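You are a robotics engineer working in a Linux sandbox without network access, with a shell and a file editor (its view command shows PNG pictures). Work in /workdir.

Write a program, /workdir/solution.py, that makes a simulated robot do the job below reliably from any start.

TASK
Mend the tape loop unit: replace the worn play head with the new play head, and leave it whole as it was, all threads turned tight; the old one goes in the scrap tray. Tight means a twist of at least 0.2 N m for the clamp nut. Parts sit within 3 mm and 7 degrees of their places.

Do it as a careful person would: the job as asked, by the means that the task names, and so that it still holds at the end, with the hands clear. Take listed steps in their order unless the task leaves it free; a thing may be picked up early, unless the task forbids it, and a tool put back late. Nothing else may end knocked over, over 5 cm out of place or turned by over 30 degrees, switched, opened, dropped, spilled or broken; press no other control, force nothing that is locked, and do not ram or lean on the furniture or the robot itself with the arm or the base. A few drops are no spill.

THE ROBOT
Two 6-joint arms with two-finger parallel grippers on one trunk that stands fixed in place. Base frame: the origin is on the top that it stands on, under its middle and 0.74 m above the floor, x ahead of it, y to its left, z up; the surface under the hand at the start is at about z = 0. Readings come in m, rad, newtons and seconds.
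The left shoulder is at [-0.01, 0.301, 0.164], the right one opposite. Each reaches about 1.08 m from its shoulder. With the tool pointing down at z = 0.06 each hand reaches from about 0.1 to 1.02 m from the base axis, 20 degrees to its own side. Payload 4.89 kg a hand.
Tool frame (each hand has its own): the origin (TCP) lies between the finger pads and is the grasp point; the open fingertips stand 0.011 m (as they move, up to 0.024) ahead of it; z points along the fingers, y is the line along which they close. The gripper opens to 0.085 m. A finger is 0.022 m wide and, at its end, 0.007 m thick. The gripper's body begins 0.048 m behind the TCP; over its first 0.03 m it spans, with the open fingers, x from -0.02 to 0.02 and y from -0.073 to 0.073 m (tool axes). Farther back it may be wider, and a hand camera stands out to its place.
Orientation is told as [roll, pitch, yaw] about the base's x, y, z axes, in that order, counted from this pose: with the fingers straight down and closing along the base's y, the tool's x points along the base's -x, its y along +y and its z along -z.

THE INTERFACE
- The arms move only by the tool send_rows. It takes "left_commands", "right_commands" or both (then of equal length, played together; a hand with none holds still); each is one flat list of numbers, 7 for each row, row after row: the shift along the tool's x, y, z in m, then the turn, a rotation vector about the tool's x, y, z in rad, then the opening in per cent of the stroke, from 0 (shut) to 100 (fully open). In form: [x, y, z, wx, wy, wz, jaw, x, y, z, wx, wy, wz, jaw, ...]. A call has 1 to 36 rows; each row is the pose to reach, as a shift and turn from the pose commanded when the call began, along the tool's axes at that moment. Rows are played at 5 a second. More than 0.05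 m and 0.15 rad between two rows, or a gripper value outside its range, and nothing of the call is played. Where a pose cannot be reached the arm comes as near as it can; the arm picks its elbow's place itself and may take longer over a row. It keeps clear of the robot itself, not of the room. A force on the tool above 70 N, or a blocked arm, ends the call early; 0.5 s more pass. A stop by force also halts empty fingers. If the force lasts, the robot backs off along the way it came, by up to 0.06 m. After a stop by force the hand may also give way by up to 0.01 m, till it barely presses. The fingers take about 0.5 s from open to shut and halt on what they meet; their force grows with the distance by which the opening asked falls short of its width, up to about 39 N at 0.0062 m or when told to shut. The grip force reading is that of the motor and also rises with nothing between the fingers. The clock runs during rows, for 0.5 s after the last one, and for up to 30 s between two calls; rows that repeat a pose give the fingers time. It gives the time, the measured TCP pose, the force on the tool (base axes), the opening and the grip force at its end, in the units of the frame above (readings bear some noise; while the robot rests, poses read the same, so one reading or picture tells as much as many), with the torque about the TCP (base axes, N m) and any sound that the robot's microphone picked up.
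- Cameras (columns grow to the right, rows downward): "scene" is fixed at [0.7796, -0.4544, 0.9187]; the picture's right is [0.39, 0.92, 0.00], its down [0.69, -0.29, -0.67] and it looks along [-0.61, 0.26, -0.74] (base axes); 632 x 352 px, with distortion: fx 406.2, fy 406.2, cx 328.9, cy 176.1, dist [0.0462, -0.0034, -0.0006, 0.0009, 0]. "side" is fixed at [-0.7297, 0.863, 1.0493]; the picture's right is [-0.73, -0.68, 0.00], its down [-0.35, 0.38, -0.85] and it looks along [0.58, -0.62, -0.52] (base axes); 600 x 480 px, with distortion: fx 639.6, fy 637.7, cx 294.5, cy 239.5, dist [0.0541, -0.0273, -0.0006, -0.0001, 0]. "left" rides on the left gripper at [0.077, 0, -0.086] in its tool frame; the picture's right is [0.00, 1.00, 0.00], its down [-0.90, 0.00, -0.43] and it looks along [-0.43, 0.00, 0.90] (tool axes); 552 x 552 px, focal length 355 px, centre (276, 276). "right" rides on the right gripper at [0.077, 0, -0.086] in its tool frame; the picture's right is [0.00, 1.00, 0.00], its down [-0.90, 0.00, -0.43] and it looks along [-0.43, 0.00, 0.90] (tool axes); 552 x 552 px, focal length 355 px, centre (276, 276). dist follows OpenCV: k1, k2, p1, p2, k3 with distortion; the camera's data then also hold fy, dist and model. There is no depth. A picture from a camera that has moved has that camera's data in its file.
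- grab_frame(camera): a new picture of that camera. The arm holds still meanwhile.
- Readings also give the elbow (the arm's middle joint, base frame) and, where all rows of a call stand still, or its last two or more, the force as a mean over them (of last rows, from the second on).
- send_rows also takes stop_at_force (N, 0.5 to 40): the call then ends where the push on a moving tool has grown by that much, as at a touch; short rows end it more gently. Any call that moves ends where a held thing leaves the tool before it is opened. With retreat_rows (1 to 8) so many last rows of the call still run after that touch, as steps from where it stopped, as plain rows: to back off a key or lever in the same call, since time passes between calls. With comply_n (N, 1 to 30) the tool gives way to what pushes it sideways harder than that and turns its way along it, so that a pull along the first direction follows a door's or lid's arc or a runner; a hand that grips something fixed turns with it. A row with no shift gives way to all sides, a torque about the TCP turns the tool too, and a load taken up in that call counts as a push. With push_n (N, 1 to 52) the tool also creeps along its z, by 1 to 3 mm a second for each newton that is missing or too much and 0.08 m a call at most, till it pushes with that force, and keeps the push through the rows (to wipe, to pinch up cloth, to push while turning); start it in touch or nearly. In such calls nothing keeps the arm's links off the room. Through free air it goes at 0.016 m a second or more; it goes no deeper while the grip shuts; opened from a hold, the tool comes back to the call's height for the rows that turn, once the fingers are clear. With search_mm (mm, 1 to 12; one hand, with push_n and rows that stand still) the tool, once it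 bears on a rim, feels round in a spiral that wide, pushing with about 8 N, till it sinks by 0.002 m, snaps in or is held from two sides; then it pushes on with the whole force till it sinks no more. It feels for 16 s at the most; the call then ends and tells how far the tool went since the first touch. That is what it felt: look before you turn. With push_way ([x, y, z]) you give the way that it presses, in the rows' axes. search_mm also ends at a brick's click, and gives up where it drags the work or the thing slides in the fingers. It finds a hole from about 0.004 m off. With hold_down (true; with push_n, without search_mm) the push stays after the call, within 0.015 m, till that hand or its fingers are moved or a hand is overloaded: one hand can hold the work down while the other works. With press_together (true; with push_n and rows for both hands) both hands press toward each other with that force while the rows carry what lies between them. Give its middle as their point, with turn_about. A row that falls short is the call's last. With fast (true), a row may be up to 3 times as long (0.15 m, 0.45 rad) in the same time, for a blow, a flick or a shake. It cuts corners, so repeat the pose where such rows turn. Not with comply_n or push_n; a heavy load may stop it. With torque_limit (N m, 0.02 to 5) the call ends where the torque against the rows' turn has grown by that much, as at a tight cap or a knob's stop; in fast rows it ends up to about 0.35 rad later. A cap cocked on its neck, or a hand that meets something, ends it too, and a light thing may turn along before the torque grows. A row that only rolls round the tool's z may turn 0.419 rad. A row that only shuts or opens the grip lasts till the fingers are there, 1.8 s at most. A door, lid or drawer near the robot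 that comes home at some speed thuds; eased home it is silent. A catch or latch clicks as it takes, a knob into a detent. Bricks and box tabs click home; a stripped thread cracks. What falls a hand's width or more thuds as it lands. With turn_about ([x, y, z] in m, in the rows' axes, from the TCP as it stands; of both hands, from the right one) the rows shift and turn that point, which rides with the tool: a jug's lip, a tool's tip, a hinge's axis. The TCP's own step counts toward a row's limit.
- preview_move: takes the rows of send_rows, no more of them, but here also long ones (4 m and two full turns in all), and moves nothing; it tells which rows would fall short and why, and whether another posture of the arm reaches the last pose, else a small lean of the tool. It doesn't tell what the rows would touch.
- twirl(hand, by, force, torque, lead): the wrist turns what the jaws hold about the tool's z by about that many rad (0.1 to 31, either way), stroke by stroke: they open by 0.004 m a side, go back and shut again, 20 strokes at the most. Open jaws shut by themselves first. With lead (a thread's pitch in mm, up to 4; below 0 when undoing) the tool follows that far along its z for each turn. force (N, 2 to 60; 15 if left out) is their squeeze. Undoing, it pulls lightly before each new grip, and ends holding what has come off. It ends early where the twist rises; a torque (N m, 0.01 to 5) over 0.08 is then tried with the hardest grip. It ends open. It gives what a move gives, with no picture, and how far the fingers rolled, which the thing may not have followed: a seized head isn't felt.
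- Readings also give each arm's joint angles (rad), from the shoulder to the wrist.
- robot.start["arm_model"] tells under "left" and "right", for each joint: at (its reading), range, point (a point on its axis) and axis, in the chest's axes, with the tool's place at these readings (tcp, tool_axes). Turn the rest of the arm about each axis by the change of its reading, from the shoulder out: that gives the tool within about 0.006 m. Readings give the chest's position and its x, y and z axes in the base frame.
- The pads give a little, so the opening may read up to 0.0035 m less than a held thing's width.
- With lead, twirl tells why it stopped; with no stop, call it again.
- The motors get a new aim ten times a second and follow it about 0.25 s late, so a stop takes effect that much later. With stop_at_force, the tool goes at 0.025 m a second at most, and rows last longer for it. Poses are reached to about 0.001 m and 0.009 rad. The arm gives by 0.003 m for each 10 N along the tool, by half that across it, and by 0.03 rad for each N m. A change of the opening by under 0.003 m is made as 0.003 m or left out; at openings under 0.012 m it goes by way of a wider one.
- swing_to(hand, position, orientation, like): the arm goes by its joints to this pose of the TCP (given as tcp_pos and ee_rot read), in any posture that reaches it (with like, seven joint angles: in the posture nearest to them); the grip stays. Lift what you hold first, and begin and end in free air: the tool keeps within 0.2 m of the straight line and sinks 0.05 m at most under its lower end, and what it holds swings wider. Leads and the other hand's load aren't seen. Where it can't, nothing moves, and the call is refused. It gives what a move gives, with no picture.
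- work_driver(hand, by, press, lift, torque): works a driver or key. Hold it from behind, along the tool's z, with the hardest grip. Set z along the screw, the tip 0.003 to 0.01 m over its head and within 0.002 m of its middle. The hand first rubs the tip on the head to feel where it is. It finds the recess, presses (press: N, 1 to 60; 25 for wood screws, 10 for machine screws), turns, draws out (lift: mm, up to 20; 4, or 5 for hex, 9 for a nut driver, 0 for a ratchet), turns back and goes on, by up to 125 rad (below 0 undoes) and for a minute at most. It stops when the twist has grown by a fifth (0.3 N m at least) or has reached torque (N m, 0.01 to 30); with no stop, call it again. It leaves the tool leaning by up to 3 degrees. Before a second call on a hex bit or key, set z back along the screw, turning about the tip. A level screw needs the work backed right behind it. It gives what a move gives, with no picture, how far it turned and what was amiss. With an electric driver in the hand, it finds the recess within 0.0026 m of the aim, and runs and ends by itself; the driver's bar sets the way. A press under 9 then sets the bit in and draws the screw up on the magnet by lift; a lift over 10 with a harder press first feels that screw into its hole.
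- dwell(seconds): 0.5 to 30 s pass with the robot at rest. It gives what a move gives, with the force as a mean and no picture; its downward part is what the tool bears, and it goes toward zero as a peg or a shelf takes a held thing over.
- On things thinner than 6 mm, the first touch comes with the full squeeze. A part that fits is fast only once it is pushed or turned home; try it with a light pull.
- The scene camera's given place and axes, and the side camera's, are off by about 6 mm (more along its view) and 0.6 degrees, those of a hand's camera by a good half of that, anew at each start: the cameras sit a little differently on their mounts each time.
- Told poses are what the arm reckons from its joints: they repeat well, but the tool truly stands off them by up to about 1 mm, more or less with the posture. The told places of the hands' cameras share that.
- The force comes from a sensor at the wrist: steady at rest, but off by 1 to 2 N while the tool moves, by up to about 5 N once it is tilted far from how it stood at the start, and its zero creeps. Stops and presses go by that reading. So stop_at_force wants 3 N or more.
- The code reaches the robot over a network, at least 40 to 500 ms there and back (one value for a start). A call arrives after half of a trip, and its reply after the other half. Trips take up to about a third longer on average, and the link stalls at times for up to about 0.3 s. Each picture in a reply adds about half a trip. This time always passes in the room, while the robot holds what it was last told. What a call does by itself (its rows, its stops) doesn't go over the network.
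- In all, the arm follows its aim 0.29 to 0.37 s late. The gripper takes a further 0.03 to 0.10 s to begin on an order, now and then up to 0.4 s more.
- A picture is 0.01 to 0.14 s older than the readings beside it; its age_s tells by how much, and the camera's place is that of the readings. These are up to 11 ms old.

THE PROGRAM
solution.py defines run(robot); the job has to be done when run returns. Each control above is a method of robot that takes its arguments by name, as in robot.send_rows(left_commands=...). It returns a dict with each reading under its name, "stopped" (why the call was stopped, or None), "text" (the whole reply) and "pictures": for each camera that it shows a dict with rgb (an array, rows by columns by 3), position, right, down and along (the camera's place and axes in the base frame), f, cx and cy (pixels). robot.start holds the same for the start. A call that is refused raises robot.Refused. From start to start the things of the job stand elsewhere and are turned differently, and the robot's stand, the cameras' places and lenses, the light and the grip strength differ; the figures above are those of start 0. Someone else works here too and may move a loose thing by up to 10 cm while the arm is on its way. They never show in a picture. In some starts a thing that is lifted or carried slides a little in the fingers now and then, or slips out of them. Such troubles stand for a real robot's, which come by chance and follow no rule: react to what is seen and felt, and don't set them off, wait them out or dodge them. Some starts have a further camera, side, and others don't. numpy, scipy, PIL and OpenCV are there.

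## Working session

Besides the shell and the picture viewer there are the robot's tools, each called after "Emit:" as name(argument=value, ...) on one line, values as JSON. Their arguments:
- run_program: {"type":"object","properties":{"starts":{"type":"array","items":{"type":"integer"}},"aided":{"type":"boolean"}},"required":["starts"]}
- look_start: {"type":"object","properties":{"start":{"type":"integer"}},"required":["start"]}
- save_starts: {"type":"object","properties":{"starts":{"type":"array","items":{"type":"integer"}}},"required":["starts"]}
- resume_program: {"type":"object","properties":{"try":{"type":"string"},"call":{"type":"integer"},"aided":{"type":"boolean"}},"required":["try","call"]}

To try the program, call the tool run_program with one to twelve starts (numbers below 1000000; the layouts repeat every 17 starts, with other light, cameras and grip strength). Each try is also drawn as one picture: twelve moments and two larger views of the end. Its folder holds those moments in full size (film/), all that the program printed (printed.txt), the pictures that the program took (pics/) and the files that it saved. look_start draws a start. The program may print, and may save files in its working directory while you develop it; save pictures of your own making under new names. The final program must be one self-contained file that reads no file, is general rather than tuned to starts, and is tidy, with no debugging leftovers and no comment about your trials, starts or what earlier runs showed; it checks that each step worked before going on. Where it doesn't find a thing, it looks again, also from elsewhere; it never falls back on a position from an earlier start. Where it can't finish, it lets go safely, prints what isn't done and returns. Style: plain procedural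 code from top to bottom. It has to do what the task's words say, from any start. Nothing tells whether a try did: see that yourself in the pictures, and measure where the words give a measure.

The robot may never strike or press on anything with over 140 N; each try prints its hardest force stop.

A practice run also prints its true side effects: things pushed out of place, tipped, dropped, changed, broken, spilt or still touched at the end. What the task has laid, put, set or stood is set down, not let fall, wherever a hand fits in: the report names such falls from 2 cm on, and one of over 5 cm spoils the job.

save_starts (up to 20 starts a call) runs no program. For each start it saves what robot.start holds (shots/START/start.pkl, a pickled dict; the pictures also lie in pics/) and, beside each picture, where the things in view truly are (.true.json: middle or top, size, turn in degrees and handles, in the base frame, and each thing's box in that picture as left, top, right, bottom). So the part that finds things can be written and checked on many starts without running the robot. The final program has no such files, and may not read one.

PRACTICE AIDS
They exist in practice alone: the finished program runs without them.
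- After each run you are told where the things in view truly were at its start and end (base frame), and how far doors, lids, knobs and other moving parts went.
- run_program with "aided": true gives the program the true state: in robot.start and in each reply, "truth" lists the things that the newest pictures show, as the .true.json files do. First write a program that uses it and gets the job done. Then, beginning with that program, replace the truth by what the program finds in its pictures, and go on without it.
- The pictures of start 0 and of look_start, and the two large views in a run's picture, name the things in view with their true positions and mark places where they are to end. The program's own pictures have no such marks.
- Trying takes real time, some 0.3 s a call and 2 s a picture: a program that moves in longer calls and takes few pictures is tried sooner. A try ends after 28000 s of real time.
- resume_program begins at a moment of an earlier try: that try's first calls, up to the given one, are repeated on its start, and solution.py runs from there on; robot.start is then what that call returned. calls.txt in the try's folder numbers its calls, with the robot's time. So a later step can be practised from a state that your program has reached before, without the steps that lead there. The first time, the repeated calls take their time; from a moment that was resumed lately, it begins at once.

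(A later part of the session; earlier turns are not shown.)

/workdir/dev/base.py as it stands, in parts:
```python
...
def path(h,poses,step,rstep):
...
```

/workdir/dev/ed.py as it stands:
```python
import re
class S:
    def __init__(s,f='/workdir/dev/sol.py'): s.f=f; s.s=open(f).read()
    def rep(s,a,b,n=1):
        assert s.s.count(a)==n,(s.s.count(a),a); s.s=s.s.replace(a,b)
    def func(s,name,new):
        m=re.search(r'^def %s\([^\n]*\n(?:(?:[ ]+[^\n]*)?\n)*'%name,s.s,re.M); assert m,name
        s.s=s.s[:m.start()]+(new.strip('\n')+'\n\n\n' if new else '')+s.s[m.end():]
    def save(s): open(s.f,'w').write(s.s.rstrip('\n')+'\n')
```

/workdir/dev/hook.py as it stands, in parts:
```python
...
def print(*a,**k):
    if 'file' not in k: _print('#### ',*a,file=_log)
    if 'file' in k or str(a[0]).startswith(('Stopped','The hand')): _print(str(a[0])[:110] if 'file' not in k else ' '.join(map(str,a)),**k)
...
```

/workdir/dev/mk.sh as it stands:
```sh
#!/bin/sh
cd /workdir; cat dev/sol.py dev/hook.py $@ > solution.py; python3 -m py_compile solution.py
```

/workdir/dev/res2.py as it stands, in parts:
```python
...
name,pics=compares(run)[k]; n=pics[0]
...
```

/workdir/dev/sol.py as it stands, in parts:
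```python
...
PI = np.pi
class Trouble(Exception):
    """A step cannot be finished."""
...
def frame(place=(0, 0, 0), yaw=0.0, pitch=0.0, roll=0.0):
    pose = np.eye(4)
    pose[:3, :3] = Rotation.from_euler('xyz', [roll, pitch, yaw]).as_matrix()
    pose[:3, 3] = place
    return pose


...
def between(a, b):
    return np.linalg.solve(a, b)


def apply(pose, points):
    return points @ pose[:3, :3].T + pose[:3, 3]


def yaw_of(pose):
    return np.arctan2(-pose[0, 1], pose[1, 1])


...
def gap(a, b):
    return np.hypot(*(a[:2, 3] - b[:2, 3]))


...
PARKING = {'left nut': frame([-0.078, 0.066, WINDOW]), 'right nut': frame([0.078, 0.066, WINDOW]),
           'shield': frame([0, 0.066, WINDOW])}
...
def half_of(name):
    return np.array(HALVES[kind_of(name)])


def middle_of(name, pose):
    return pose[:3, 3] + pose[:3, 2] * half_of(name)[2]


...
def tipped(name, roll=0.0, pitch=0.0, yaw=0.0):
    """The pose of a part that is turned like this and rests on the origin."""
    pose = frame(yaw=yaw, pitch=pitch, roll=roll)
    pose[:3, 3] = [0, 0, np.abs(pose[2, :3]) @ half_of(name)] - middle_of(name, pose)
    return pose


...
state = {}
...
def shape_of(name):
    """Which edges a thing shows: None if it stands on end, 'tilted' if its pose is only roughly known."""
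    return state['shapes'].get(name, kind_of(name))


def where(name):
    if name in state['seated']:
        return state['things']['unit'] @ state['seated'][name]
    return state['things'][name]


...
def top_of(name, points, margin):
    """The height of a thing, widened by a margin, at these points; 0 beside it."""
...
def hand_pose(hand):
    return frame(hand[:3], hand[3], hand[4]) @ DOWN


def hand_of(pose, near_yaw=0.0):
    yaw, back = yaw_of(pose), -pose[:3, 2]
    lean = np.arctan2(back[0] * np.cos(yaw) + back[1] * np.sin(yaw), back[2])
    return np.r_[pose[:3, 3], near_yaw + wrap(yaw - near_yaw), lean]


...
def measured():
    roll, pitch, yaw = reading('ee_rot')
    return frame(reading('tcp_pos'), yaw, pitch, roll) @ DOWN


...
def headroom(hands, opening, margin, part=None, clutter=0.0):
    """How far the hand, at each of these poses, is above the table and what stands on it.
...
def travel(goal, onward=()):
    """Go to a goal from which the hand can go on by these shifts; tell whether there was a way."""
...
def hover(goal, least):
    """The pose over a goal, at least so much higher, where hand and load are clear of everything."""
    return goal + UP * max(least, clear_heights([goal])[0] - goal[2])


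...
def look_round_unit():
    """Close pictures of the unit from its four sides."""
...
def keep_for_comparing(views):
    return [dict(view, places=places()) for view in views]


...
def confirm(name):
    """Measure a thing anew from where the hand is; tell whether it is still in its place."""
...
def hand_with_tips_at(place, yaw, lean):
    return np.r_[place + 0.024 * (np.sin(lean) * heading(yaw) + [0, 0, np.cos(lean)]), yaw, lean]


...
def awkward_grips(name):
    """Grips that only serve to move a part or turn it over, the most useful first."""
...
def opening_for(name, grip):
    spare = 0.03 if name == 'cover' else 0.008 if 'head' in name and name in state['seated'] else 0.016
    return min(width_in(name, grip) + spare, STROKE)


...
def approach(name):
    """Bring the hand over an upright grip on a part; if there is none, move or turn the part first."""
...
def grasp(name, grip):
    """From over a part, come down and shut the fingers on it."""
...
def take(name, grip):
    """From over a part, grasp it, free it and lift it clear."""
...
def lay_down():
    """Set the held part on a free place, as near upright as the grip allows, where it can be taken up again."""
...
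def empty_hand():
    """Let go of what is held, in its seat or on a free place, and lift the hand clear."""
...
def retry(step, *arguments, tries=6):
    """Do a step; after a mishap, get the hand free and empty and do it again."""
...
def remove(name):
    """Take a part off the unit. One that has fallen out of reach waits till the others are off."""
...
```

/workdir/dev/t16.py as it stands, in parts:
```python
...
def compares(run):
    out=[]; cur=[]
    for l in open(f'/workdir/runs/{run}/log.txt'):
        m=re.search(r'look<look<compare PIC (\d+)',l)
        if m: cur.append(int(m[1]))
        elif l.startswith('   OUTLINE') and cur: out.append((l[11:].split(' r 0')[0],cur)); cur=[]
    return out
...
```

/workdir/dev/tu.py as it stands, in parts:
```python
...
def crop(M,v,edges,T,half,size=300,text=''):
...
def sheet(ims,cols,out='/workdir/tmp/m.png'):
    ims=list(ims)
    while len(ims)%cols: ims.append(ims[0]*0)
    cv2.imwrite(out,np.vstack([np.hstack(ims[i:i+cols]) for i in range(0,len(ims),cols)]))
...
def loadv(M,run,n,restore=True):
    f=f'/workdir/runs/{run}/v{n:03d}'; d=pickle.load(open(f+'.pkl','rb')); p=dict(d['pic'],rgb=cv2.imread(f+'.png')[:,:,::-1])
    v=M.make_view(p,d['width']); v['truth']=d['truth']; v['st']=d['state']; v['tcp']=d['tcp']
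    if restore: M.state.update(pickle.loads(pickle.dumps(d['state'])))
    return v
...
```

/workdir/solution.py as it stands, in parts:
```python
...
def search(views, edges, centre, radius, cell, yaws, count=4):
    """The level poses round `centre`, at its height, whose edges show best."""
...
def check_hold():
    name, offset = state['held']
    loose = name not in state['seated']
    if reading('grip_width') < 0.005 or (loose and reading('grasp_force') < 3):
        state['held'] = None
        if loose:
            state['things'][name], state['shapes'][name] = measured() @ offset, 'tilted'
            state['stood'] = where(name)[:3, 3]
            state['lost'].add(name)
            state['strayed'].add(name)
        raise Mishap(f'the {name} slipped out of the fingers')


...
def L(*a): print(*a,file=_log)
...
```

```bash
cd /workdir; for d in runs/03[01]_start* runs/040_start* runs/02[5-9]_start*; do [ -f $d/log.txt ] || continue; awk -v d=$(basename $d) '/==== STEP/{s=$3" "$4" "$5} /search_mm/{print d, s, prev; print "      ", substr($0,index($0,"}")+2,260)} {prev=substr($0,index($0,"}")+2,22)}' $d/log.txt; done | sed -e 's/ T [-0-9.]* w/ w/' | head -40; echo; for d in runs/031_start* runs/040_start*; do awk -v d=$(basename $d) '/==== STEP refit cover/{on=1} on&&/move<fit_in<refit/{printf "%s/%s ", $9, $(NF>20?22:1)} on&&/move<press_cover.*stop_at/{printf "top %s ", $9} on&&/snap/&&/push_n/{printf "snap %s %s ", $6,$9} END{print d}' $d/log.txt; done | cut -c1-150
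```

```text
031_start201 refit left nut [191.4, 155.0, 157.7] 
       [190.0, 154.9, 149.5] [0.0, -0.23] F [-0.2, -0.3, -0.4] w 24.8 IH [-0.0, 0.0, -0.0] y0 t0 the left tool went since the first touch: [-0.0009, -0.0001, -0.0073] stopped in row 3 (left hand): it sank and bears again, or is held from two sides; the command
031_start201 refit cover t [172.0, 79.0, 121.2] [
       [172.6, 79.1, 119.1] [0.0, -1.82] F [-2.8, 0.3, -4.0] w 52.4 IH [-0.0, 0.0, -1.0] y0 t0 the left tool went since the first touch: [0.0005, 0.0002, 0.0005]
031_start202 refit right nut [227.7, 36.0, 156.3] [
       [227.8, 37.0, 149.0] [0.0, 0.18] F [0.2, 0.3, 0.2] w 24.4 IH [-0.0, 0.0, -0.0] y0 t0 the left tool went since the first touch: [0.0002, 0.0003, -0.0005] stopped in row 3 (left hand): it sank and bears again, or is held from two sides; the commanded pose 
031_start202 refit left nut [198.0, 189.3, 157.0] 
       [197.8, 190.1, 149.3] [-0.0, 0.2] F [-0.2, 0.2, -0.1] w 24.8 IH [0.0, 0.0, -0.0] y0 t0 the left tool went since the first touch: [0.0001, 0.0003, -0.0007] stopped in row 3 (left hand): it sank and bears again, or is held from two sides; the commanded po
031_start204 refit new head [185.8, -146.1, 124.8]
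       [185.4, -145.9, 117.3] [0.0, -3.07] F [0.2, -0.2, 1.1] w 18.0 IH [0.0, -1.0, 0.0] y-0 t0 the left tool went since the first touch: [-0.0006, 0.0002, -0.0076] stopped in row 3 (left hand): it sank and bears again, or is held from two sides; the commanded
031_start204 refit cover t [185.3, -110.2, 121.3]
       [183.5, -109.1, 118.7] [-0.01, -1.51] F [1.5, -0.9, 0.2] w 52.0 IH [1.0, -1.0, -0.0] y0 t0 the left tool went since the first touch: [-0.0015, 0.0009, -0.0025] stopped in row 3 (left hand): it sank and bears again, or is held from two sides; the command
031_start205 refit new head [204.4, 86.9, 124.7] [
       [203.1, 87.0, 117.0] [0.0, -3.14] F [1.0, -0.3, 0.3] w 17.8 IH [-0.0, 0.0, -0.0] y-0 t0 the left tool went since the first touch: [-0.0011, 0.0001, -0.0077] stopped in row 3 (left hand): it sank and bears again, or is held from two sides; the commanded 
031_start205 refit right nut [204.4, 45.5, 156.4] [
       [204.1, 45.9, 148.9] [-0.0, 0.01] F [1.0, -0.8, 0.6] w 24.8 IH [0.0, 0.0, -0.0] y0 t0 the left tool went since the first touch: [-0.0001, 0.0003, -0.0004] stopped in row 3 (left hand): it sank and bears again, or is held from two sides; the commanded po
031_start205 refit left nut [203.6, 201.1, 157.2] 
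       [202.5, 201.6, 149.6] [0.0, 0.01] F [0.2, -0.9, 0.9] w 24.8 IH [-0.0, 0.0, -0.0] y0 t0 the left tool went since the first touch: [-0.0008, 0.0005, -0.0074] stopped in row 3 (left hand): it sank and bears again, or is held from two sides; the commanded p
031_start205 refit cover t [204.4, 123.6, 122.2] 
       [203.5, 124.0, 118.4] [0.0, -1.55] F [8.1, 1.8, 5.0] w 52.5 IH [-0.0, -1.0, -1.0] y-0 t0 the left tool went since the first touch: [-0.0006, 0.0002, -0.0005]
031_start206 refit right nut [160.8, 22.3, 156.6] [
       [161.2, 21.6, 148.1] [0.01, -0.02] F [-0.4, -0.9, 1.3] w 24.8 IH [-2.0, -0.0, -1.0] y0 t0 the left tool went since the first touch: [0.0007, 0.0, -0.0012] stopped in row 3 (left hand): it sank and bears again, or is held from two sides; the commanded po
031_start206 refit left nut [167.6, 177.8, 157.1] 
       [166.9, 177.2, 149.3] [-0.01, -0.03] F [-0.9, 0.1, 0.4] w 24.8 IH [-1.0, -0.0, -0.0] y0 t0 the left tool went since the first touch: [-0.0006, -0.0003, -0.0007] stopped in row 3 (left hand): it sank and bears again, or is held from two sides; the comman
031_start206 refit cover t [164.7, 99.8, 120.6] [
       [165.3, 100.7, 118.3] [-0.01, -1.6] F [-0.1, -0.8, 1.0] w 52.1 IH [-0.0, 1.0, -0.0] y-0 t0 the left tool went since the first touch: [0.0005, 0.0012, -0.0001] stopped in row 3 (left hand): it sank and bears again, or is held from two sides; the command
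031_start208 refit bar t [206.7, 123.5, 157.2] 
       [205.8, 126.1, 133.2] [-0.01, -1.5] F [-0.4, -1.1, 0.3] w 18.0 IH [-1.0, 0.0, -1.0] y-0 t0 the left tool went since the first touch: [-0.0003, 0.0022, -0.0004] stopped in row 3 (left hand): it sank and bears again, or is held from two sides; the command
031_start208 refit left nut [200.1, 201.1, 156.7] 
       [198.6, 201.5, 146.0] [-0.01, 0.07] F [0.5, -1.2, 0.9] w 24.9 IH [-1.0, 0.0, -4.0] y0 t0 the left tool went since the first touch: [-0.0011, -0.0001, -0.0039] stopped in row 3 (left hand): it sank and bears again, or is held from two sides; the commande
031_start209 refit new head [192.4, -1.3, 124.7] [
       [192.2, -1.0, 117.1] [0.0, -0.31] F [-0.3, -0.2, 0.2] w 17.9 IH [-1.0, 0.0, -0.0] y-0 t0 the left tool went since the first touch: [-0.0001, 0.0002, -0.0077] stopped in row 3 (left hand): it sank and bears again, or is held from two sides; the commanded
031_start209 refit cover t [203.4, 34.1, 120.7] [
       [202.5, 31.8, 118.8] [0.0, -1.88] F [0.3, 1.2, 1.4] w 52.0 IH [1.0, 0.0, -0.0] y-0 t0 the left tool went since the first touch: [-0.0008, -0.0011, 0.0001] stopped in row 3 (left hand): it sank and bears again, or is held from two sides; the commanded pos
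031_start210 refit right nut [201.6, -0.6, 156.0] [
       [201.2, -0.3, 148.8] [-0.01, -0.17] F [-0.5, 0.0, 0.0] w 24.4 IH [-1.0, -0.0, -0.0] y0 t0 the left tool went since the first touch: [-0.0004, 0.0002, -0.0003] stopped in row 3 (left hand): it sank and bears again, or is held from two sides; the commande
031_start210 refit cover t [215.1, 75.4, 120.7] [
       [214.0, 75.2, 119.0] [0.0, -1.75] F [1.1, 0.4, 0.5] w 52.0 IH [1.0, 1.0, 0.0] y0 t0 the left tool went since the first touch: [-0.0011, -0.0001, 0.0003] stopped in row 3 (left hand): it sank and bears again, or is held from two sides; the commanded pos
031_start211 refit new head [165.3, 51.5, 124.9] [
       [165.3, 51.6, 117.6] [-0.0, 0.12] F [-0.1, 0.5, -0.3] w 18.0 IH [0.0, 0.0, 0.0] y-0 t0 the left tool went since the first touch: [0.0, 0.0001, -0.0075] stopped in row 3 (left hand): it sank and bears again, or is held from two sides; the commanded pose 

121.2]/-0.0, top 162.1] snap 25} 160.7] 031_start201
119.3]/0.0, top 162.2] snap 25} 160.8] 031_start202
119.4]/-0.0, top 162.0] snap 25} 160.4] 031_start203
121.3]/-0.0, top 163.1] snap 25} 161.6] 031_start204
122.2]/-0.0, top 162.3] snap 25} 160.8] 031_start205
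120.6]/0.0, top 161.8] snap 25} 160.2] 031_start206
119.0]/-0.0, top 162.1] snap 25} 160.9] 031_start207
118.5]/0.0, top 162.4] snap 25} 160.9] 031_start208
120.7]/0.0, top 162.4] snap 25} 160.8] 031_start209
120.7]/1.0, top 162.3] snap 25} 161.1] 031_start210
121.5]/-0.0, top 162.5] snap 25} 161.0] 031_start211
119.3]/-1.0, top 162.7] snap 25} 161.2] 031_start212
121.1]/-1.0, top 162.7] snap 25} 161.1] 040_start213
121.8]/0.0, top 162.2] snap 25} 160.7] 040_start214
120.7]/-0.0, top 161.9] snap 25} 160.4] 040_start215
120.8]/-1.0, top 165.3] 119.8]/-1.0, top 165.5] 117.1]/0.0, top 162.8] snap 25} 161.2] 040_start216
121.2]/0.0, top 162.7] snap 25} 161.0] 040_start217
121.6]/0.0, top 162.4] snap 25} 160.8] 040_start218
118.7]/0.0, top 162.3] snap 25} 161.1] 040_start219
118.7]/-1.0, top 162.7] snap 25} 161.4] 040_start220
121.7]/0.0, top 162.9] snap 25} 161.2] 040_start221
120.7]/-1.0, top 162.7] snap 25} 161.2] 040_start222
154.5]/1.0, top 161.8] snap 25} 160.3] 040_start223
040_start224
```

```bash
cd /workdir; cat dev/t16.py; wc -l tmp/old.txt tmp/new.txt; cut -d_ -f1 tmp/new.txt | sort | uniq -c; nproc; free -g | head -2; df -h /workdir | tail -1
```

```text
# t16.py run:k [...]  replay the k-th compare of a run; SHOW=1 draws
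from tu import *
import sol as M, re
from sol import *
def compares(run):
    out=[]; cur=[]
    for l in open(f'/workdir/runs/{run}/log.txt'):
        m=re.search(r'look<look<compare PIC (\d+)',l)
        if m: cur.append(int(m[1]))
        elif l.startswith('   OUTLINE') and cur: out.append((l[11:].split(' r 0')[0],cur)); cur=[]
    return out
def load_compare(run,k):
    name,pics=compares(run)[k]
    d=pickle.load(open(f'/workdir/runs/{run}/v{pics[0]:03d}.pkl','rb'))
    refs=d['refs']['near pictures']+d['refs']['far pictures']; pairs=[]
    for n in pics:
        h=pickle.load(open(f'/workdir/runs/{run}/v{n:03d}.pkl','rb'))['hand']
        r=min(refs,key=lambda r:np.linalg.norm(np.r_[r[2][:3]-h[:3],.1*wrap(r[2][3]-h[3])]))
        pairs.append((dict(loadv(M,run,r[0]),places=r[1]),loadv(M,run,n)))
    state['random']=np.random.default_rng(0)
    return name,pairs
TN={'cover':'head cover','nut':'clamp nut','bar':'clamp bar','shield':'head shield'}
def truth(name,views,c):
    tn=TN.get(kind_of(name),name.replace('head','play head'))
    tr=[x for v in views for x in v['truth'] if x['name']==tn]
    return min(tr,key=lambda x:np.linalg.norm(x['centre']-c)) if tr else None
if __name__=='__main__':
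  ims=[]
  for a in sys.argv[1:]:
    run,k=a.split(':'); run=run.replace('_','_start')
    for k in (range(len(compares(run))) if k=='*' else [int(k)]):
        name,pairs=load_compare(run,k); views=[v for _,v in pairs]; last=state['things'][name][:3,3]*[1,1,0]
        votes=[changes(v,o,name) for o,v in pairs]; txt=f'{run[:3]}_{run[9:]}:{k} {name}'
        for r in (.15,.45)[:1+int(os.environ.get('WIDE',1))]:
            pose,q=fit_outline(name,views,votes,last,r); c=middle_of(name,pose); t=truth(name,views,c)
            txt+=' | q %.2f tilt %.0f %s %s'%(q,np.degrees(np.arccos(abs(pose[2,2]))),t and ((c-t['centre'])*1000).round(),t and t['tilt'])
            if r==.15: p0=pose
        print(txt)
        for v,w in zip(views,votes):
            im=np.ascontiguousarray((255*(v['rgb'][:,:,::-1]/255)**.7*(.5+.5*v['free'][...,None])).astype(np.uint8))
            cs,_=cv2.findContours((w>.3).astype(np.uint8),cv2.RETR_LIST,cv2.CHAIN_APPROX_SIMPLE); cv2.drawContours(im,cs,-1,(0,255,0),1)
            for p,col in ((p0,(0,0,255)),(pose,(255,0,0)))[::-1]: cv2.polylines(im,[cv2.convexHull(project(v,apply(p,body_of(name))).clip(-3000,3000).astype(np.int32))],True,col,2)
            ims.append(cv2.resize(im[::-1,::-1],(300,300),interpolation=cv2.INTER_AREA))
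  if ims: sheet(ims[:16],4)
  92 tmp/old.txt
  92 tmp/new.txt
 184 total
     36 027
     56 033
2
               total        used        free      shared  buff/cache   available
Mem:               3           0           3           0           0           3
/dev/vda        252G   11G   71G  14% /
```

```bash
cd /workdir/dev; WIDE=0 python3 t16.py 040_224:0
```

```text
040_224:0 left nut | q 0.53 tilt 34 [-12.  11.  -0.] 90
```

View /workdir/tmp/m.png

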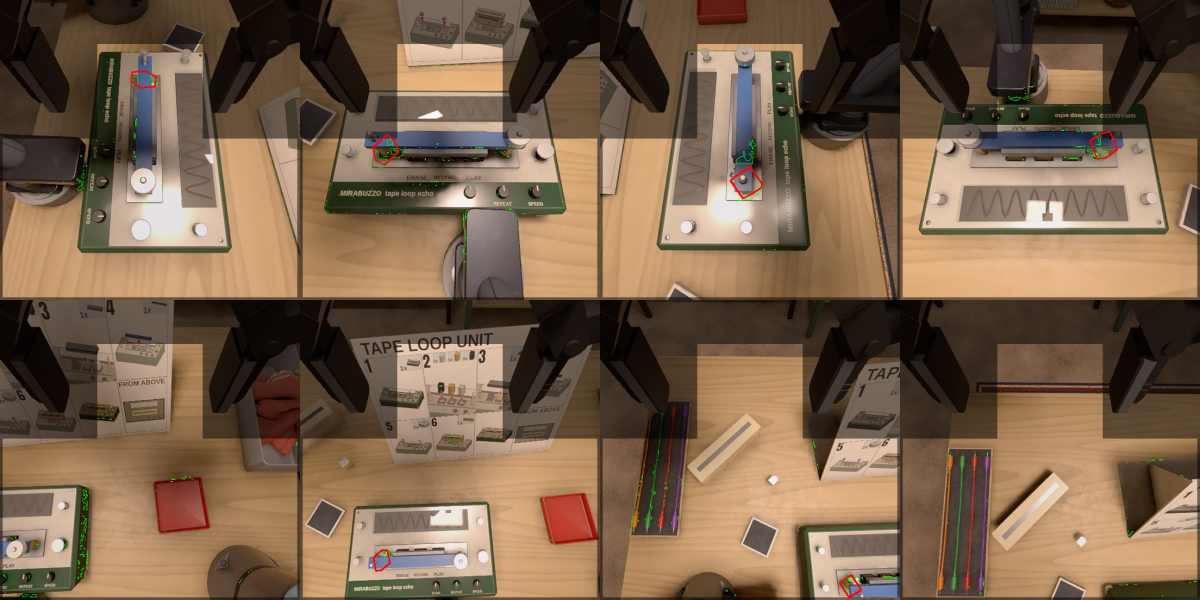

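```bash
cd /workdir; cat dev/res2.py; cat dev/res.py; tail -3 runs/040_start224/calls.txt; grep -n "PIC" runs/040_start224/log.txt | tail -2; cat dev/drop.py dev/drop2.py
```

```text
# res2.py run k 'code' : resume right before the k-th compare of a run, with the kept pictures embedded
import sys,pickle,base64,zlib,re,subprocess,cv2
sys.argv,args=sys.argv[:1],sys.argv[1:]
from t16 import compares
run,k,code=args[0].replace('_','_start'),int(args[1]),args[2]
name,pics=compares(run)[k]; n=pics[0]
L=lambda n:pickle.load(open(f'/workdir/runs/{run}/v{n:03d}.pkl','rb'))
d=L(n)
call=[l.split()[0] for l in open(f'/workdir/runs/{run}/log.txt') if re.search(r'PIC %d$'%n,l)][0]
refs={key:[(cv2.imencode('.jpg',cv2.imread(f'/workdir/runs/{run}/v{m:03d}.png'),[cv2.IMWRITE_JPEG_QUALITY,96])[1].tobytes(),L(m)['pic'],L(m)['width'],pl,h,m) for m,pl,h in v] for key,v in d['refs'].items()}
blob=base64.b64encode(zlib.compress(pickle.dumps((d['state'],refs)))).decode()
open('/workdir/tmp/x.py','w').write(f'''
import base64,zlib
def _run(robot):
    st,refs=_pk.loads(zlib.decompress(base64.b64decode("{blob}")))
    state.update(st,robot=robot); state.setdefault('tried',[])
    for key,v in refs.items(): state[key]=[dict(make_view(dict(p,rgb=cv2.imdecode(np.frombuffer(j,np.uint8),1)[:,:,::-1]),w),places=pl,hand=h,n=m) for j,p,w,pl,h,m in v]
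    _D['n']={call}; _D['pic']={n}
    state['reply']=robot.dwell(seconds=0.5)
    try: {code}
    except Trouble as e: print('Stopped',e)
''')
subprocess.run(['sh','/workdir/dev/mk.sh','/workdir/tmp/x.py']); print('resume',run,'call',call,name)
# res.py run pic codefile : solution.py that restores the state saved with that picture and runs body() from codefile
import sys,pickle,base64,zlib,re,subprocess
run,n,code=sys.argv[1].replace('_','_start'),int(sys.argv[2]),sys.argv[3]
d=pickle.load(open(f'/workdir/runs/{run}/v{n:03d}.pkl','rb'))
call=[l.split()[0] for l in open(f'/workdir/runs/{run}/log.txt') if re.search(r'PIC %d$'%n,l)][0]
blob=base64.b64encode(zlib.compress(pickle.dumps(d['state']))).decode()
open('/workdir/tmp/x.py','w').write(f'''
import base64,zlib
def _run(robot):
    state.update(_pk.loads(zlib.decompress(base64.b64decode("{blob}"))),robot=robot); state.setdefault('tried',[])
    _D['n']={call}; _D['pic']={n}
    state['reply']=robot.dwell(seconds=0.5)
    body()
'''+open(code).read())
subprocess.run(['sh','/workdir/dev/mk.sh','/workdir/tmp/x.py']); print('resume',run,'call',call)
278 558.8 s send_rows
279 559.2 s preview_move
280 563.2 s send_rows
228:249 look<look<confirm PIC 47
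244:265 look<look<confirm PIC 48

# ---- emulated drops (dev only)
_rng=np.random.default_rng()
_DR={'plan':None}
_rows_for=rows_for
def _over_unit(hand,m=0.02):
    p=between(state['things']['unit'],hand_pose(hand))[:3,3]
    return abs(p[0])<.15+m and -.078-m<p[1]<.102+m
_play=play
def play(hands,**options):
    pl=_DR['plan']
    if pl and state['held'] and state['held'][0]==pl[0] and pl[0] not in state['seated'] and not options and len(hands)>1:
        k=pl[1](hands)
        if k is not None:
            _DR['plan']=None; L('   DROP',pl[0],'at',_r(between(state['things']['unit'],hand_pose(hands[k]))[:3,3],d=0))
            lo=max(0,k-30)
            if lo: _play(hands[:lo])
            part=hands[lo:k+3]; part+= [part[-1]]*3
            cmd=_rows_for(part); rows=np.array(cmd['left_commands']).reshape(-1,7); rows[k-lo:,6]=min(100,100*(float(reading('grip_width'))+.008)/STROKE)
            state['reply']=state['robot'].send_rows(left_commands=rows.ravel().tolist()); state['aim']=measured()
            state['opening']=0.0; _play([here()]); L('   DROP FAILED'); return _play(hands[k+2:] or hands[-1:])
    return _play(hands,**options)
def drop_at_lift(z0):
    def f(hands):
        ks=[k for k,h in enumerate(hands) if h[2]>z0()+0.036]
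        return ks[0] if ks else None
    return f
def drop_on_way(sel):
    def f(hands):
        if np.ptp(np.array(hands)[:,:2],axis=0).max()<0.03: return None
        ks=[k for k,h in enumerate(hands) if sel(h)]
        return int(_rng.choice(ks)) if ks else None
    return f
_grasp=grasp
def grasp(name,grip):
    _grasp(name,grip); _DR['z0']=measured()[2,3]

# ---- random emulated drops in the real job (dev only)
_PLAN={'cover':(.6,.45),'nut':(.45,.11),'bar':(.5,.35),'shield':(.6,.11),'head':(.6,.4)}
_grasp2=grasp; _retry2=retry
def retry(step,*a,**k):
    _DR['armed']=True; return _retry2(step,*a,**k)
def grasp(name,grip):
    _grasp2(name,grip); _DR['plan']=None
    p,length=_PLAN[kind_of(name)]
    if _DR.get('armed') and _rng.random()<p and shape_of(name)==kind_of(name):
        _DR['armed']=False; z0=measured()[2,3]
        left=[0.035 if _rng.random()<.12 else _rng.uniform(.035,length)]
        def when(hands):
            d=np.cumsum(np.linalg.norm(np.diff(np.array([here()]+list(hands))[:,:3],axis=0),axis=1))
            if d[-1]<left[0]: left[0]-=d[-1]; return None
            return int(np.argmax(d>=left[0]))
        _DR['plan']=(name,when)
_release2=release
def release(pose):
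    _DR['plan']=None; _release2(pose)
```

```bash
cd /workdir/dev; cat > t30.py <<'EOF'
from tu import *
import sol as M
from sol import *
v=loadv(M,'040_start224',48); state['side']='left'
print([t for t in v['truth'] if 'nut' in t['name']])
del state['seated']['shield']; state['things']['shield']=where('unit')@PARKING['shield']
name='left nut'; U=where('unit')
print('est',middle_of(name,between(U,where(name)))*1000,shape_of(name))
c=apply(np.linalg.inv(U),np.array([.151,.117,.089])); print('true',c*1000)
for yaw in np.radians([-122,-32]):
    pose=frame([.151,.117,.076])@tipped(name,PI/2,yaw=yaw); state['things'][name]=pose
    g=awkward_grips(name); print(len(g),'grips',[hand_of(between(U,pose@x)) for x in g[:3]])
    m=middle_of(name,pose); top=np.r_[m[:2],top_of(name,m[None],0.003)[0]]; yu=yaw_of(U)
    for off in ([0,0],[0,.007],[.007,0],[0,.014]):
        hs=np.array([hand_with_tips_at(top+apply(frame(yaw=yu),np.r_[off,0]),yu+t*PI/6,0) for t in range(12)])
        print(off,(headroom(hs,0,0.004,name)*1000).round())
EOF
python3 t30.py; H=0.04 SZ=380 C=4 python3 - <<'EOF'
from tu import *
import sol as M
ims=[]
for n in (25,27,28,35,36,46,47,48):
    v=loadv(M,'040_start224',n); e=np.zeros((1,12)); e[0,3]=1
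    ims.append(crop(M,v,e,M.frame([.151,.117,.089]),.04,330,str(n)))
sheet(ims,4)
EOF
```

```text
[{'name': 'clamp nut', 'centre': [0.151, 0.117, 0.089], 'size': [0.025, 0.025, 0.013], 'yaw': -122.0, 'tilt': 90, 'foot_top_z': [0.071, 0.106]}, {'name': 'clamp nut', 'centre': [0.214, -0.023, 0.088], 'size': [0.025, 0.025, 0.013], 'yaw': -97.0, 'tilt': 0, 'foot_top_z': [0.081, 0.094]}]
est [-74.34  -3.67  89.01] tilted
true [-63.64   8.47  89.  ]
0 grips []
[0, 0] [-31. -31. -31. -31. -31. -31. -31. -31. -31. -31. -31. -31.]
[0, 0.007] [-31. -31. -31. -31.  -7. -31. -31. -31. -31. -31.  -7. -31.]
[0.007, 0] [-31. -31. -31.  -7.  -7. -31. -31. -31. -31.  -7.  -7. -31.]
[0, 0.014] [ -7. -31.  25.  10.  -7.  10.  -7. -31.  25.  10.  -7.  10.]
0 grips []
[0, 0] [-31. -31. -31. -31. -31. -31. -31. -31. -31. -31. -31. -31.]
[0, 0.007] [-31. -31. -31. -31.  -7. -31. -31. -31. -31. -31.  -7. -31.]
[0.007, 0] [-31. -31. -31.  -7.  -7. -31. -31. -31. -31.  -7.  -7. -31.]
[0, 0.014] [ -7. -31.  25.  10.  -7.  10.  -7. -31.  25.  10.  -7.  10.]
```

View /workdir/tmp/m.png

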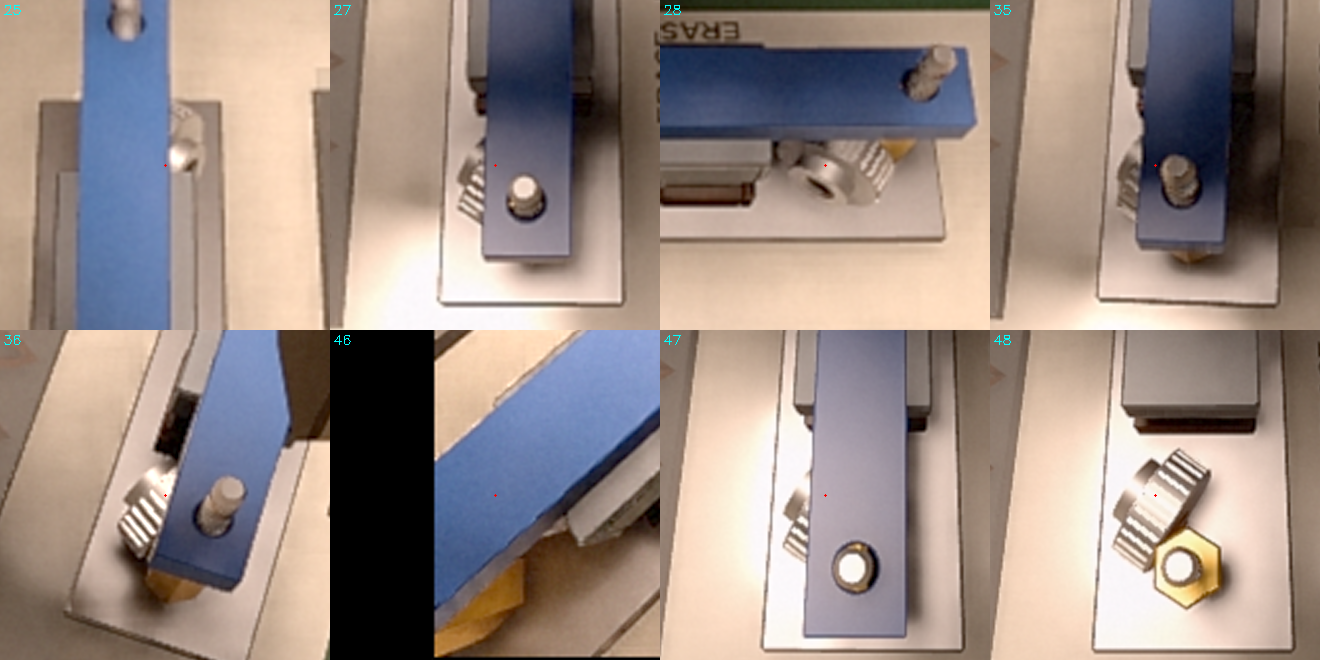

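```bash
cd /workdir; cat > dev/t31.py <<'EOF'
import glob,re,os
rows=[]; n=0
for d in sorted(glob.glob('/workdir/runs/0*_start*')):
    f=d+'/log.txt'
    if not os.path.exists(f): continue
    t=open(f).read()
    if 'DROP' in t or '_PLAN' in open(d+'/solution.py').read() or '==== STEP park' not in t: continue
    n+=1; step=''; L=t.split('\n')
    for i,l in enumerate(L):
        if l.startswith('==== STEP'): step=l[10:].split(' t ')[0]
        if 'slipped out' in l and 'Stopped' not in l:
            prev=[x for x in L[max(0,i-4):i] if 'IH' in x or 'left the tool' in x]
            o=[x for x in L[i:i+40] if 'OUTLINE' in x]
            p=prev[-1] if prev else ''
            ih=re.search(r'IH (\[.*?\]) y\S+ (t\d+)',p)
            print(os.path.basename(d).replace('start',''),step,'|',p.split()[2].split('<')[1] if p else '',ih and ih[1].replace('.0',''),ih and ih[2],'|',o[0][o[0].index(' q ')+1:].replace('.0,',',').rsplit(' ',1)[0] if o else '')
print(n)
EOF
python3 dev/t31.py | cut -c1-150
```

```text
015_11 refit cover | hunt [-209, 82, 263] t123 | 
016_15 remove shield | bring_over [-5, 17, 21] t0 | 
016_15 refit shield | bring_over [8, 77, 30] t180 | 
016_2 remove shield | rise [-1, 1, 37] t0 | 
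016_3 refit new head | bring_over [102, -11, 86] t51 | 
016_3 refit bar | rise [1, 0, 33] t0 | 
016_5 remove cover | bring_over [-10, 66, 84] t90 | 
022_0 refit new head | rise [3, 26, 24] t90 | q 0.60 [154, 169, 17.0] tilt 78 ERR [1, -2, 8.0] tilt 90
022_11 remove left nut | ease_grip [-0, 1, 14] t0 | q 0.06 [185, 111, 125.0] tilt 84 ERR [-2, 156, 1.0] tilt 0
022_4 remove left nut | ease_grip [-0, 0, 15] t0 | q 0.08 [202, 202, 133.0] tilt 85 
022_4 refit bar | bring_over [6, 21, 13] t0 | q 1.52 [360, 488, 16.0] tilt 41 
022_7 remove left nut | ease_grip [1, -0, 15] t0 | q 0.20 [204, 26, 86.0] tilt 82 ERR [34, 15, -38.0] tilt 0
024_16 refit shield | rise [-1, -0, 26] t0 | q 2.22 [265, 49, 89.0] tilt 5 ERR [-0, 0, 2.0] tilt 0
024_2 refit right nut | rise [-1, -0, 13] t0 | q 1.26 [227, 19, 90.0] tilt 11 ERR [0, 0, 2.0] tilt 0
024_4 refit shield | rise [-0, -0, 26] t0 | q 2.32 [271, 129, 88.0] tilt 4 
031_210 refit left nut | bring_over [-24, 4, 76] t0 | q 3.77 [259, 151, 80.0] tilt 10 ERR [-1, 0, 1.0] tilt 0
031_210 refit left nut | bring_over [-5, 23, 16] t0 | q 0.51 [225, 146, 87.0] tilt 14 ERR [-107, -180, 80.0] tilt 0
040_213 refit bar | rise [1, 6, 14] t0 | q 0.30 [377, 364, 8.0] tilt 12 ERR [-2, 4, 3.0] tilt 0
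040_214 remove cover | rise [-0, 1, 94] t0 | q -0.00 [171, 52, 147.0] tilt 27 ERR [-23, -39, 41.0] tilt 0
040_224 remove left nut | bring_over [17, 42, 45] t90 | q 0.53 [138, 127, 89.0] tilt 38 
72
```

```bash
cd /workdir; cp dev/sol.py dev/sol_040.py; cat > dev/e36.py <<'EOF'
import sys; sys.path.insert(0,'dev')
from ed import S
s=S()
s.rep("""PITCH, THREAD = 0.001, 0.006
""","""INNER = ['left nut', 'right nut', 'bar', 'shield']
PITCH, THREAD = 0.001, 0.006
""")
s.rep('''def grasp(name, grip):
    """From over a part, come down and shut the fingers on it."""
    pose, half, opening = where(name), half_of(name), opening_for(name, grip)
''','''def grasp(name, grip, opening):
    """From over a part, come down and shut the fingers on it."""
    pose, half = where(name), half_of(name)
''')
s.rep('''def take(name, grip):
''','''def take(name, grip, opening=None):
''')
s.rep('''    grasp(name, grip)
''','''    grasp(name, grip, opening or opening_for(name, grip))
''')
s.func('remove','''def remove(name):
    """Take a part off the unit, from its seat or from where it has fallen."""
    if name in state['seated'] or name in state['lost'] | state['strayed']:
        grip = approach(name)
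        if where(name)[2, 3] > 0.02:
            take(name, grip)
            lay_down()
''')
s.rep("""    if measured()[2, 3] > goal[2] + 0.0028:
""","""    if name == 'cover' or measured()[2, 3] > goal[2] + 0.0028:
""")
s.rep('''def let_go():
''','''def fish(name):
    """Shut the fingers through the narrow gaps beside the heads, where the bar may have hidden a nut."""
    rests = [frame([x, 0, 0.076]) @ tipped(name, PI / 2) for x in (-0.058, 0.058)]
    for rest in 2 * sorted(rests, key=lambda rest: gap(where('unit') @ rest, where(name))):
        grip = between(rest, hand_pose([rest[0, 3], 0, 0.111, 0, 0]))
        goal = hand_of(where('unit') @ rest @ grip)
        over = hover(goal, 0.05)
        if travel(over, [goal - over]) and confirm('unit'):
            state['things'][name], state['shapes'][name] = where('unit') @ rest, 'tilted'
            try:
                take(name, grip, 0.06)
                break
            except Mishap:
                empty_hand()
    else:
        raise Trouble(f'the hand cannot get at the {name}')


def dig_out(name):
    """Get at a part that has fallen out of reach, by taking off the others that sit over the heads."""
    above = [other for other in INNER if other in state['seated']]
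    for other in above:
        retry(remove, other)
    try:
        retry(remove, name)
    except Trouble:
        if state['held'] or 'nut' not in name:
            raise
        retry(fish, name)
        retry(empty_hand)
        retry(remove, name)
    if 'new head' in state['seated']:
        for other in above[::-1]:
            retry(refit, other)


def carry_out(step, *names):
    try:
        retry(step, *names)
    except Trouble:
        if state['held'] or not state['strayed'].intersection(names, INNER):
            raise
        dig_out(*names)
        retry(step, *names)


def let_go():
''')
s.rep("""    inner = ['left nut', 'right nut', 'bar', 'shield']
""","")
s.rep("""    steps += [(f'{verb} the {name}', remove, name) for verb in ('take off', 'secure') for name in inner]
""","""    steps += [(f'take off the {name}', remove, name) for name in INNER]
""")
s.rep("*inner[::-1]","*INNER[::-1]")
s.rep("""            retry(*steps[0][1:])
""","""            carry_out(*steps[0][1:])
""")
s.save()
EOF
python3 dev/e36.py; sed -i 's/^def grasp(name,grip):/def grasp(name,grip,opening):/; s/_grasp(name,grip)/_grasp(name,grip,opening)/; s/_grasp2(name,grip)/_grasp2(name,grip,opening)/' dev/drop.py dev/drop2.py
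cat > tmp/body.py <<'EOF'
def body():
    state['near pictures'],state['far pictures']=[],[]
    try: dig_out('left nut')
    except Trouble as e: print('Stopped',e)
EOF
cat > dev/res3.py <<'EOF'
# res3.py run pic 'code' : resume at a picture, with the kept pictures embedded
import re
src=open('/workdir/dev/res2.py').read().replace("name,pics=compares(run)[k]; n=pics[0]","name,n='',k")
exec(src)
EOF
cd dev; python3 res3.py 040_224 48 "dig_out('left nut')"
```

```text
resume 040_start224 call 265 
```

Emit:
resume_program(try="040_start224", call=265, aided=true)

```text
start 224: the program ran to its end; ended at 806 s after 147 calls; force stops 0; side effects: none; picture: runs/041_start224/film.png
truly, at the start (base frame, m): tape loop unit middle [0.157, 0.052, 0.066], turned -88.0 degrees; new play head middle [0.236, 0.359, 0.009], turned 158.0 degrees; head cover middle [0.145, 0.052, 0.105], turned -88.0 degrees; echo scrap top [0.217, -0.296, 0.004], turned -84.0 degrees; echo leaflet middle [0.466, -0.059, 0.133], turned -84.0 degrees
truly, at the end (base frame, m): tape loop unit middle [0.157, 0.052, 0.066], turned -88.0 degrees; erase head middle [0.144, 0.088, 0.091], turned -88.0 degrees; record head middle [0.145, 0.052, 0.091], turned -88.0 degrees; new play head middle [0.35, 0.264, 0.015], turned 44.0 degrees; head shield middle [0.212, 0.054, 0.087], turned -88.0 degrees; clamp bar middle [0.577, 0.281, 0.005], turned 45.0 degrees; clamp nut middle [0.541, 0.465, 0.013], turned -46.0 degrees; clamp nut middle [0.214, -0.023, 0.088], turned -97.0 degrees; head cover middle [0.426, 0.384, 0.033], turned -45.0 degrees; worn play head middle [0.147, 0.016, 0.091], turned -88.0 degrees; echo scrap top [0.217, -0.296, 0.004], turned -84.0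 degrees; purple mini lead middle [0.395, 0.507, 0.011]; red mini lead middle [0.395, 0.539, 0.011]; green mini lead middle [0.395, 0.571, 0.011]; left lead board middle [0.395, 0.555, 0.004], turned -90.0 degrees; orange mini lead middle [0.395, 0.603, 0.011]
Stopped
```

```bash
cd /workdir; grep -v "PIC\|survey\|compare<\|look_at" runs/041_start224/log.txt | sed -e 's/stopped in row.*/STOP/' | cut -c1-160 | tail -n +14 | head -50
```

```text
280 t559 set_opening<release<lay_down 1  [211.3, 55.9, 107.3] [-0.0, -1.52] F [1.2, -0.6, 0.2] T 0.02 w 43.3  
281 t560 move<rise<release 3  [210.9, 56.3, 152.3] [-0.0, -1.52] F [0.4, -0.3, -1.3] T 0.0 w 43.3  
==== STEP remove left nut t 560.4
==== STEP fish left nut t 560.4
283 t565 travel<fish<dig_out 6  [142.7, 111.0, 177.6] [-0.0, -1.53] F [1.2, 0.2, 0.1] T 0.01 w 84.7  
   FIND unit r 0.11 q 0.97 unit [145.1, 52.9, 0.0] -87.8 ERR [0.0, 1.3] 0.2 tilt 0 0.1s
285 t567 move<line_up<grasp 2  [142.8, 111.0, 177.5] [-0.0, -1.53] F [1.3, 0.0, 0.1] T 0.02 w 60.0  
286 t571 move<grasp<take 14 {'stop_at_force': 6} [143.0, 110.4, 110.7] [-0.0, -1.53] F [0.7, 0.6, -0.4] T 0.02 w 60.0  
   !!MOVED nut [[0.151, 0.117, 0.089], [0.214, -0.023, 0.088]] -> [0.146, 0.115, 0.089] 90
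287 t572 set_opening<grasp<take 1  [144.2, 109.2, 111.5] [-0.0, -1.53] F [7.0, -5.9, 0.1] T -0.11 w 22.8  
288 t575 move<take<fish 9 {'stop_at_force': 12} [144.2, 109.6, 135.8] [-0.0, -1.53] F [4.5, -3.8, -2.7] T -0.07 w 22.0 IH [4.0, 3.0, 1.0] y0 t96 
289 t578 move<rise<take 8  [142.5, 111.0, 183.2] [0.0, -1.53] F [0.9, 0.0, -0.8] T -0.01 w 22.0 IH [3.0, 3.0, 1.0] y0 t97 
==== STEP empty_hand t 577.5
290 t579 move<rise<empty_hand 1  [142.5, 111.0, 183.1] [0.0, -1.53] F [1.0, 0.0, -0.8] T 0.0 w 22.0 IH [3.0, 3.0, 1.0] y0 t97 
292 t590 travel<bring_over<lay_down 36  [414.8, 346.6, 117.0] [0.0, 0.03] F [0.0, 0.3, -0.1] T 0.0 w 22.0 IH [3.0, 2.0, 1.0] y0 t97 
293 t595 travel<bring_over<lay_down 20  [545.8, 460.7, 51.0] [-0.0, 0.78] F [0.7, -0.4, -0.9] T 0.01 w 22.0 IH [4.0, 1.0, 1.0] y0 t97 
294 t596 move<line_up<lower_onto 2  [545.9, 460.8, 51.0] [-0.0, 0.78] F [0.7, 0.0, -0.8] T 0.01 w 22.0 IH [3.0, 2.0, 1.0] y0 t97 
295 t598 move<lower_onto<lay_down 14 {'stop_at_force': 4} [546.8, 461.0, 37.2] [-0.0, 0.78] F [0.2, 0.6, 0.9] T 0.04 w 22.0 IH [3.0, 2.0, 1.0] y0 t96 STOP
   !!MOVED nut [[0.542, 0.459, 0.013], [0.214, -0.023, 0.088]] -> [0.554, 0.46, 0.012] 90
296 t600 set_opening<release<lay_down 1  [546.8, 460.9, 37.2] [-0.0, 0.78] F [0.3, 0.4, 0.7] T 0.03 w 36.1  
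297 t602 move<rise<release 3  [546.2, 460.9, 71.3] [-0.0, 0.78] F [0.4, -0.4, -0.6] T -0.01 w 36.1  
==== STEP remove left nut t 601.6
299 t607 travel<go_over<approach 16  [557.3, 448.7, 76.4] [0.87, -0.8] F [1.8, -1.4, -0.7] T 0.04 w 85.1  
300 t609 move<line_up<grasp 2  [557.2, 448.7, 76.4] [0.87, -0.78] F [1.9, -1.2, -0.7] T 0.04 w 41.0  
301 t612 move<grasp<take 11 {'stop_at_force': 6} [556.6, 447.9, 25.7] [0.87, -0.78] F [1.6, -0.8, -0.7] T 0.09 w 41.0  
   !!MOVED nut [[0.554, 0.46, 0.012], [0.214, -0.023, 0.088]] -> [0.548, 0.457, 0.013] 90
302 t613 set_opening<grasp<take 1  [556.6, 447.8, 26.1] [0.86, -0.79] F [1.9, -1.3, 0.0] T 0.09 w 13.3  
   !!MOVED nut [[0.548, 0.457, 0.013], [0.214, -0.023, 0.088]] -> [0.541, 0.465, 0.013] 90
303 t615 set_opening<grasp<take 1  [556.6, 447.8, 26.0] [0.86, -0.79] F [2.2, -0.9, -0.8] T 0.11 w 41.4  
####  Trying again, as the fingers did not close on the left nut.
304 t617 move<rise<empty_hand 5  [556.5, 447.5, 70.4] [0.86, -0.79] F [1.3, -0.8, -1.3] T 0.03 w 41.4  
   FIND left nut r 0.13 q 0.14 nut [557.6, 502.0, 0.0] 45.0 ERR [16.6, 37.0] 1.0 tilt 90 0.1s
   OUTLINE left nut r 0.2 q 0.79 [540.0, 466.0, 9.0] tilt 15 ERR [-1.0, 1.0, -4.0] tilt 90 2.3s
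   OUTLINE left nut r 0.5 q 1.45 [134.0, 131.0, 83.0] tilt 6 ERR [-407.0, -334.0, 70.0] tilt 90 3.0s
   FIND left nut r 0.019 q 0.00 nut [0.0, 0.0, 0.0] -0.0 ERR [-214.0, 23.0] 7.0 tilt 0 0.0s
345 t690 travel<drag_clear<approach 6  [117.5, 117.3, 180.2] [0.6, -1.78] F [0.4, 1.2, 0.3] T 0.11 w 85.1  
346 t691 set_opening<drag_clear<approach 1  [117.5, 117.4, 180.1] [0.6, -1.78] F [0.5, 1.1, 0.4] T 0.12 w 0.0  
347 t698 move<drag_clear<approach 29 {'stop_at_force': 4} [117.4, 117.1, 101.6] [0.6, -1.78] F [0.9, 0.8, 0.4] T 0.15 w 0.0  STOP
348 t701 drag_clear<approach<remove 11 {'push_n': 5, 'push_way': [-0.5638168555964685, 0.0016517985880428743, 0.8258981928220547]} [63.1, 91.3, 97.6] [0.6, -1.7
349 t704 move<rise<drag_clear 7  [62.4, 92.3, 166.5] [0.6, -1.78] F [0.9, 0.9, -0.3] T 0.14 w 0.0  
   OUTLINE left nut r 0.2 q 0.95 [136.0, 132.0, 82.0] tilt 7 ERR [-405.0, -333.0, 69.0] tilt 90 2.9s
   FIND left nut r 0.019 q 0.00 nut [0.0, 0.0, 0.0] -0.0 ERR [-214.0, 23.0] 7.0 tilt 0 0.0s
   FIND left nut r 0.2 q 0.00 nut [0.0, 0.0, 0.0] -0.0 ERR [-214.0, 23.0] 7.0 tilt 0 0.2s
   FIND left nut r 0.5 q 0.42 nut [519.0, 225.9, 0.0] -93.6 ERR [305.0, 248.9] 3.4 tilt 0 3.6s
   FIND left nut r 0.5 q 0.27 nut [519.0, 226.0, 0.0] -93.6 ERR [-22.0, -239.0] 42.4 tilt 90 4.0s
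####  Stopped the hand cannot get at the left nut
==== END t 805.1 mount [-6.5, -1.0, 4.4, 3.5, -1.0, -1.8]
```

```bash
cd /workdir; for d in runs/02[5-9]_start* runs/03*_start* runs/04*_start*; do [ -f $d/log.txt ] && grep -B1 "OUTLINE.* r 0.5" $d/log.txt | grep OUTLINE | sed -e 's/   OUTLINE //; s/\.0\b//g; s/, / /g; s/ [0-9.]*s$//; s/ tilt [0-9]*//g' | paste - - | sed -e "s/^/$(basename $d | sed s/start//) /; s/\t.* r 0.5/ | /; s/ r 0.2//"; done | cut -c1-150
```

```text
027_3 bar q -0.00 [413 383 87]  |  q -0.00 [426 200 146] 
027_4 cover q -0.00 [217 62 155] ERR [10 -62 49] |  q -0.00 [203 176 171] ERR [-4 52 65]
027_4 worn head q 0.14 [203 88 94]  |  q 0.30 [545 320 98] 
027_4 worn head q -0.00 [453 -126 186]  |  q 0.16 [204 89 94] 
031_210 left nut q 0.51 [225 146 87] ERR [-107 -180 80] |  q 0.54 [333 326 13] ERR [1 0 6]
033_0 cover q 0.32 [380 288 42] ERR [-0 3 9] |  q 0.47 [379 288 41] ERR [-1 3 8]
033_12 new head q 0.00 [378 354 20] ERR [1 3 5] |  q 0.07 [211 72 104] ERR [-166 -279 89]
033_12 right nut q 0.48 [484 375 16] ERR [1 2 9] |  q 0.63 [485 377 16] ERR [2 4 9]
033_13 new head q 0.00 [382 461 20] ERR [-1 5 5] |  q 0.00 [149 44 99] ERR [-234 -412 84]
033_14 shield q 0.08 [621 401 16] ERR [-7 -0 10] |  q 0.10 [606 408 42] ERR [-22 7 36]
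039_8 right nut q 0.59 [196 490 12] ERR [-1 -1 5] |  q 0.74 [197 489 14] ERR [0 -2 7]
040_213 bar q 0.30 [377 364 8] ERR [-2 4 3] |  q 0.33 [378 363 11] ERR [-1 3 6]
040_214 cover q -0.00 [171 52 147] ERR [-23 -39 41] |  q -0.00 [209 126 157] ERR [15 35 51]
040_224 left nut q 0.53 [138 127 89]  |  q 0.71 [138 127 91] 
041_224 left nut q 0.79 [540 466 9] ERR [-1 1 -4] |  q 1.45 [134 131 83] ERR [-407 -334 70]
```

```bash
cd /workdir; cat > dev/e37.py <<'EOF'
import sys; sys.path.insert(0,'dev')
from ed import S
s=S()
s.rep("""    if quality < 0.8:
        far_pose""","""    if quality < 0.6:
        far_pose""")
s.rep("""    if 'nut' in name and axis == 2:
""","""    if 'nut' in name and axis == 2 and width < 0.019:
""")
s.rep("""        retry(empty_hand)
""","""        retry(empty_hand)
        state['near pictures'] = keep_for_comparing(look_round_unit())
""")
s.save()
EOF
python3 dev/e37.py; cd dev; python3 res3.py 040_224 48 "dig_out('left nut'); [carry_out(*s) for s in [(record_unit,),(scrap_worn_head,)]+[(refit,n) for n in ['new head',*INNER[::-1],'cover']]]"
```

```text
resume 040_start224 call 265 
```

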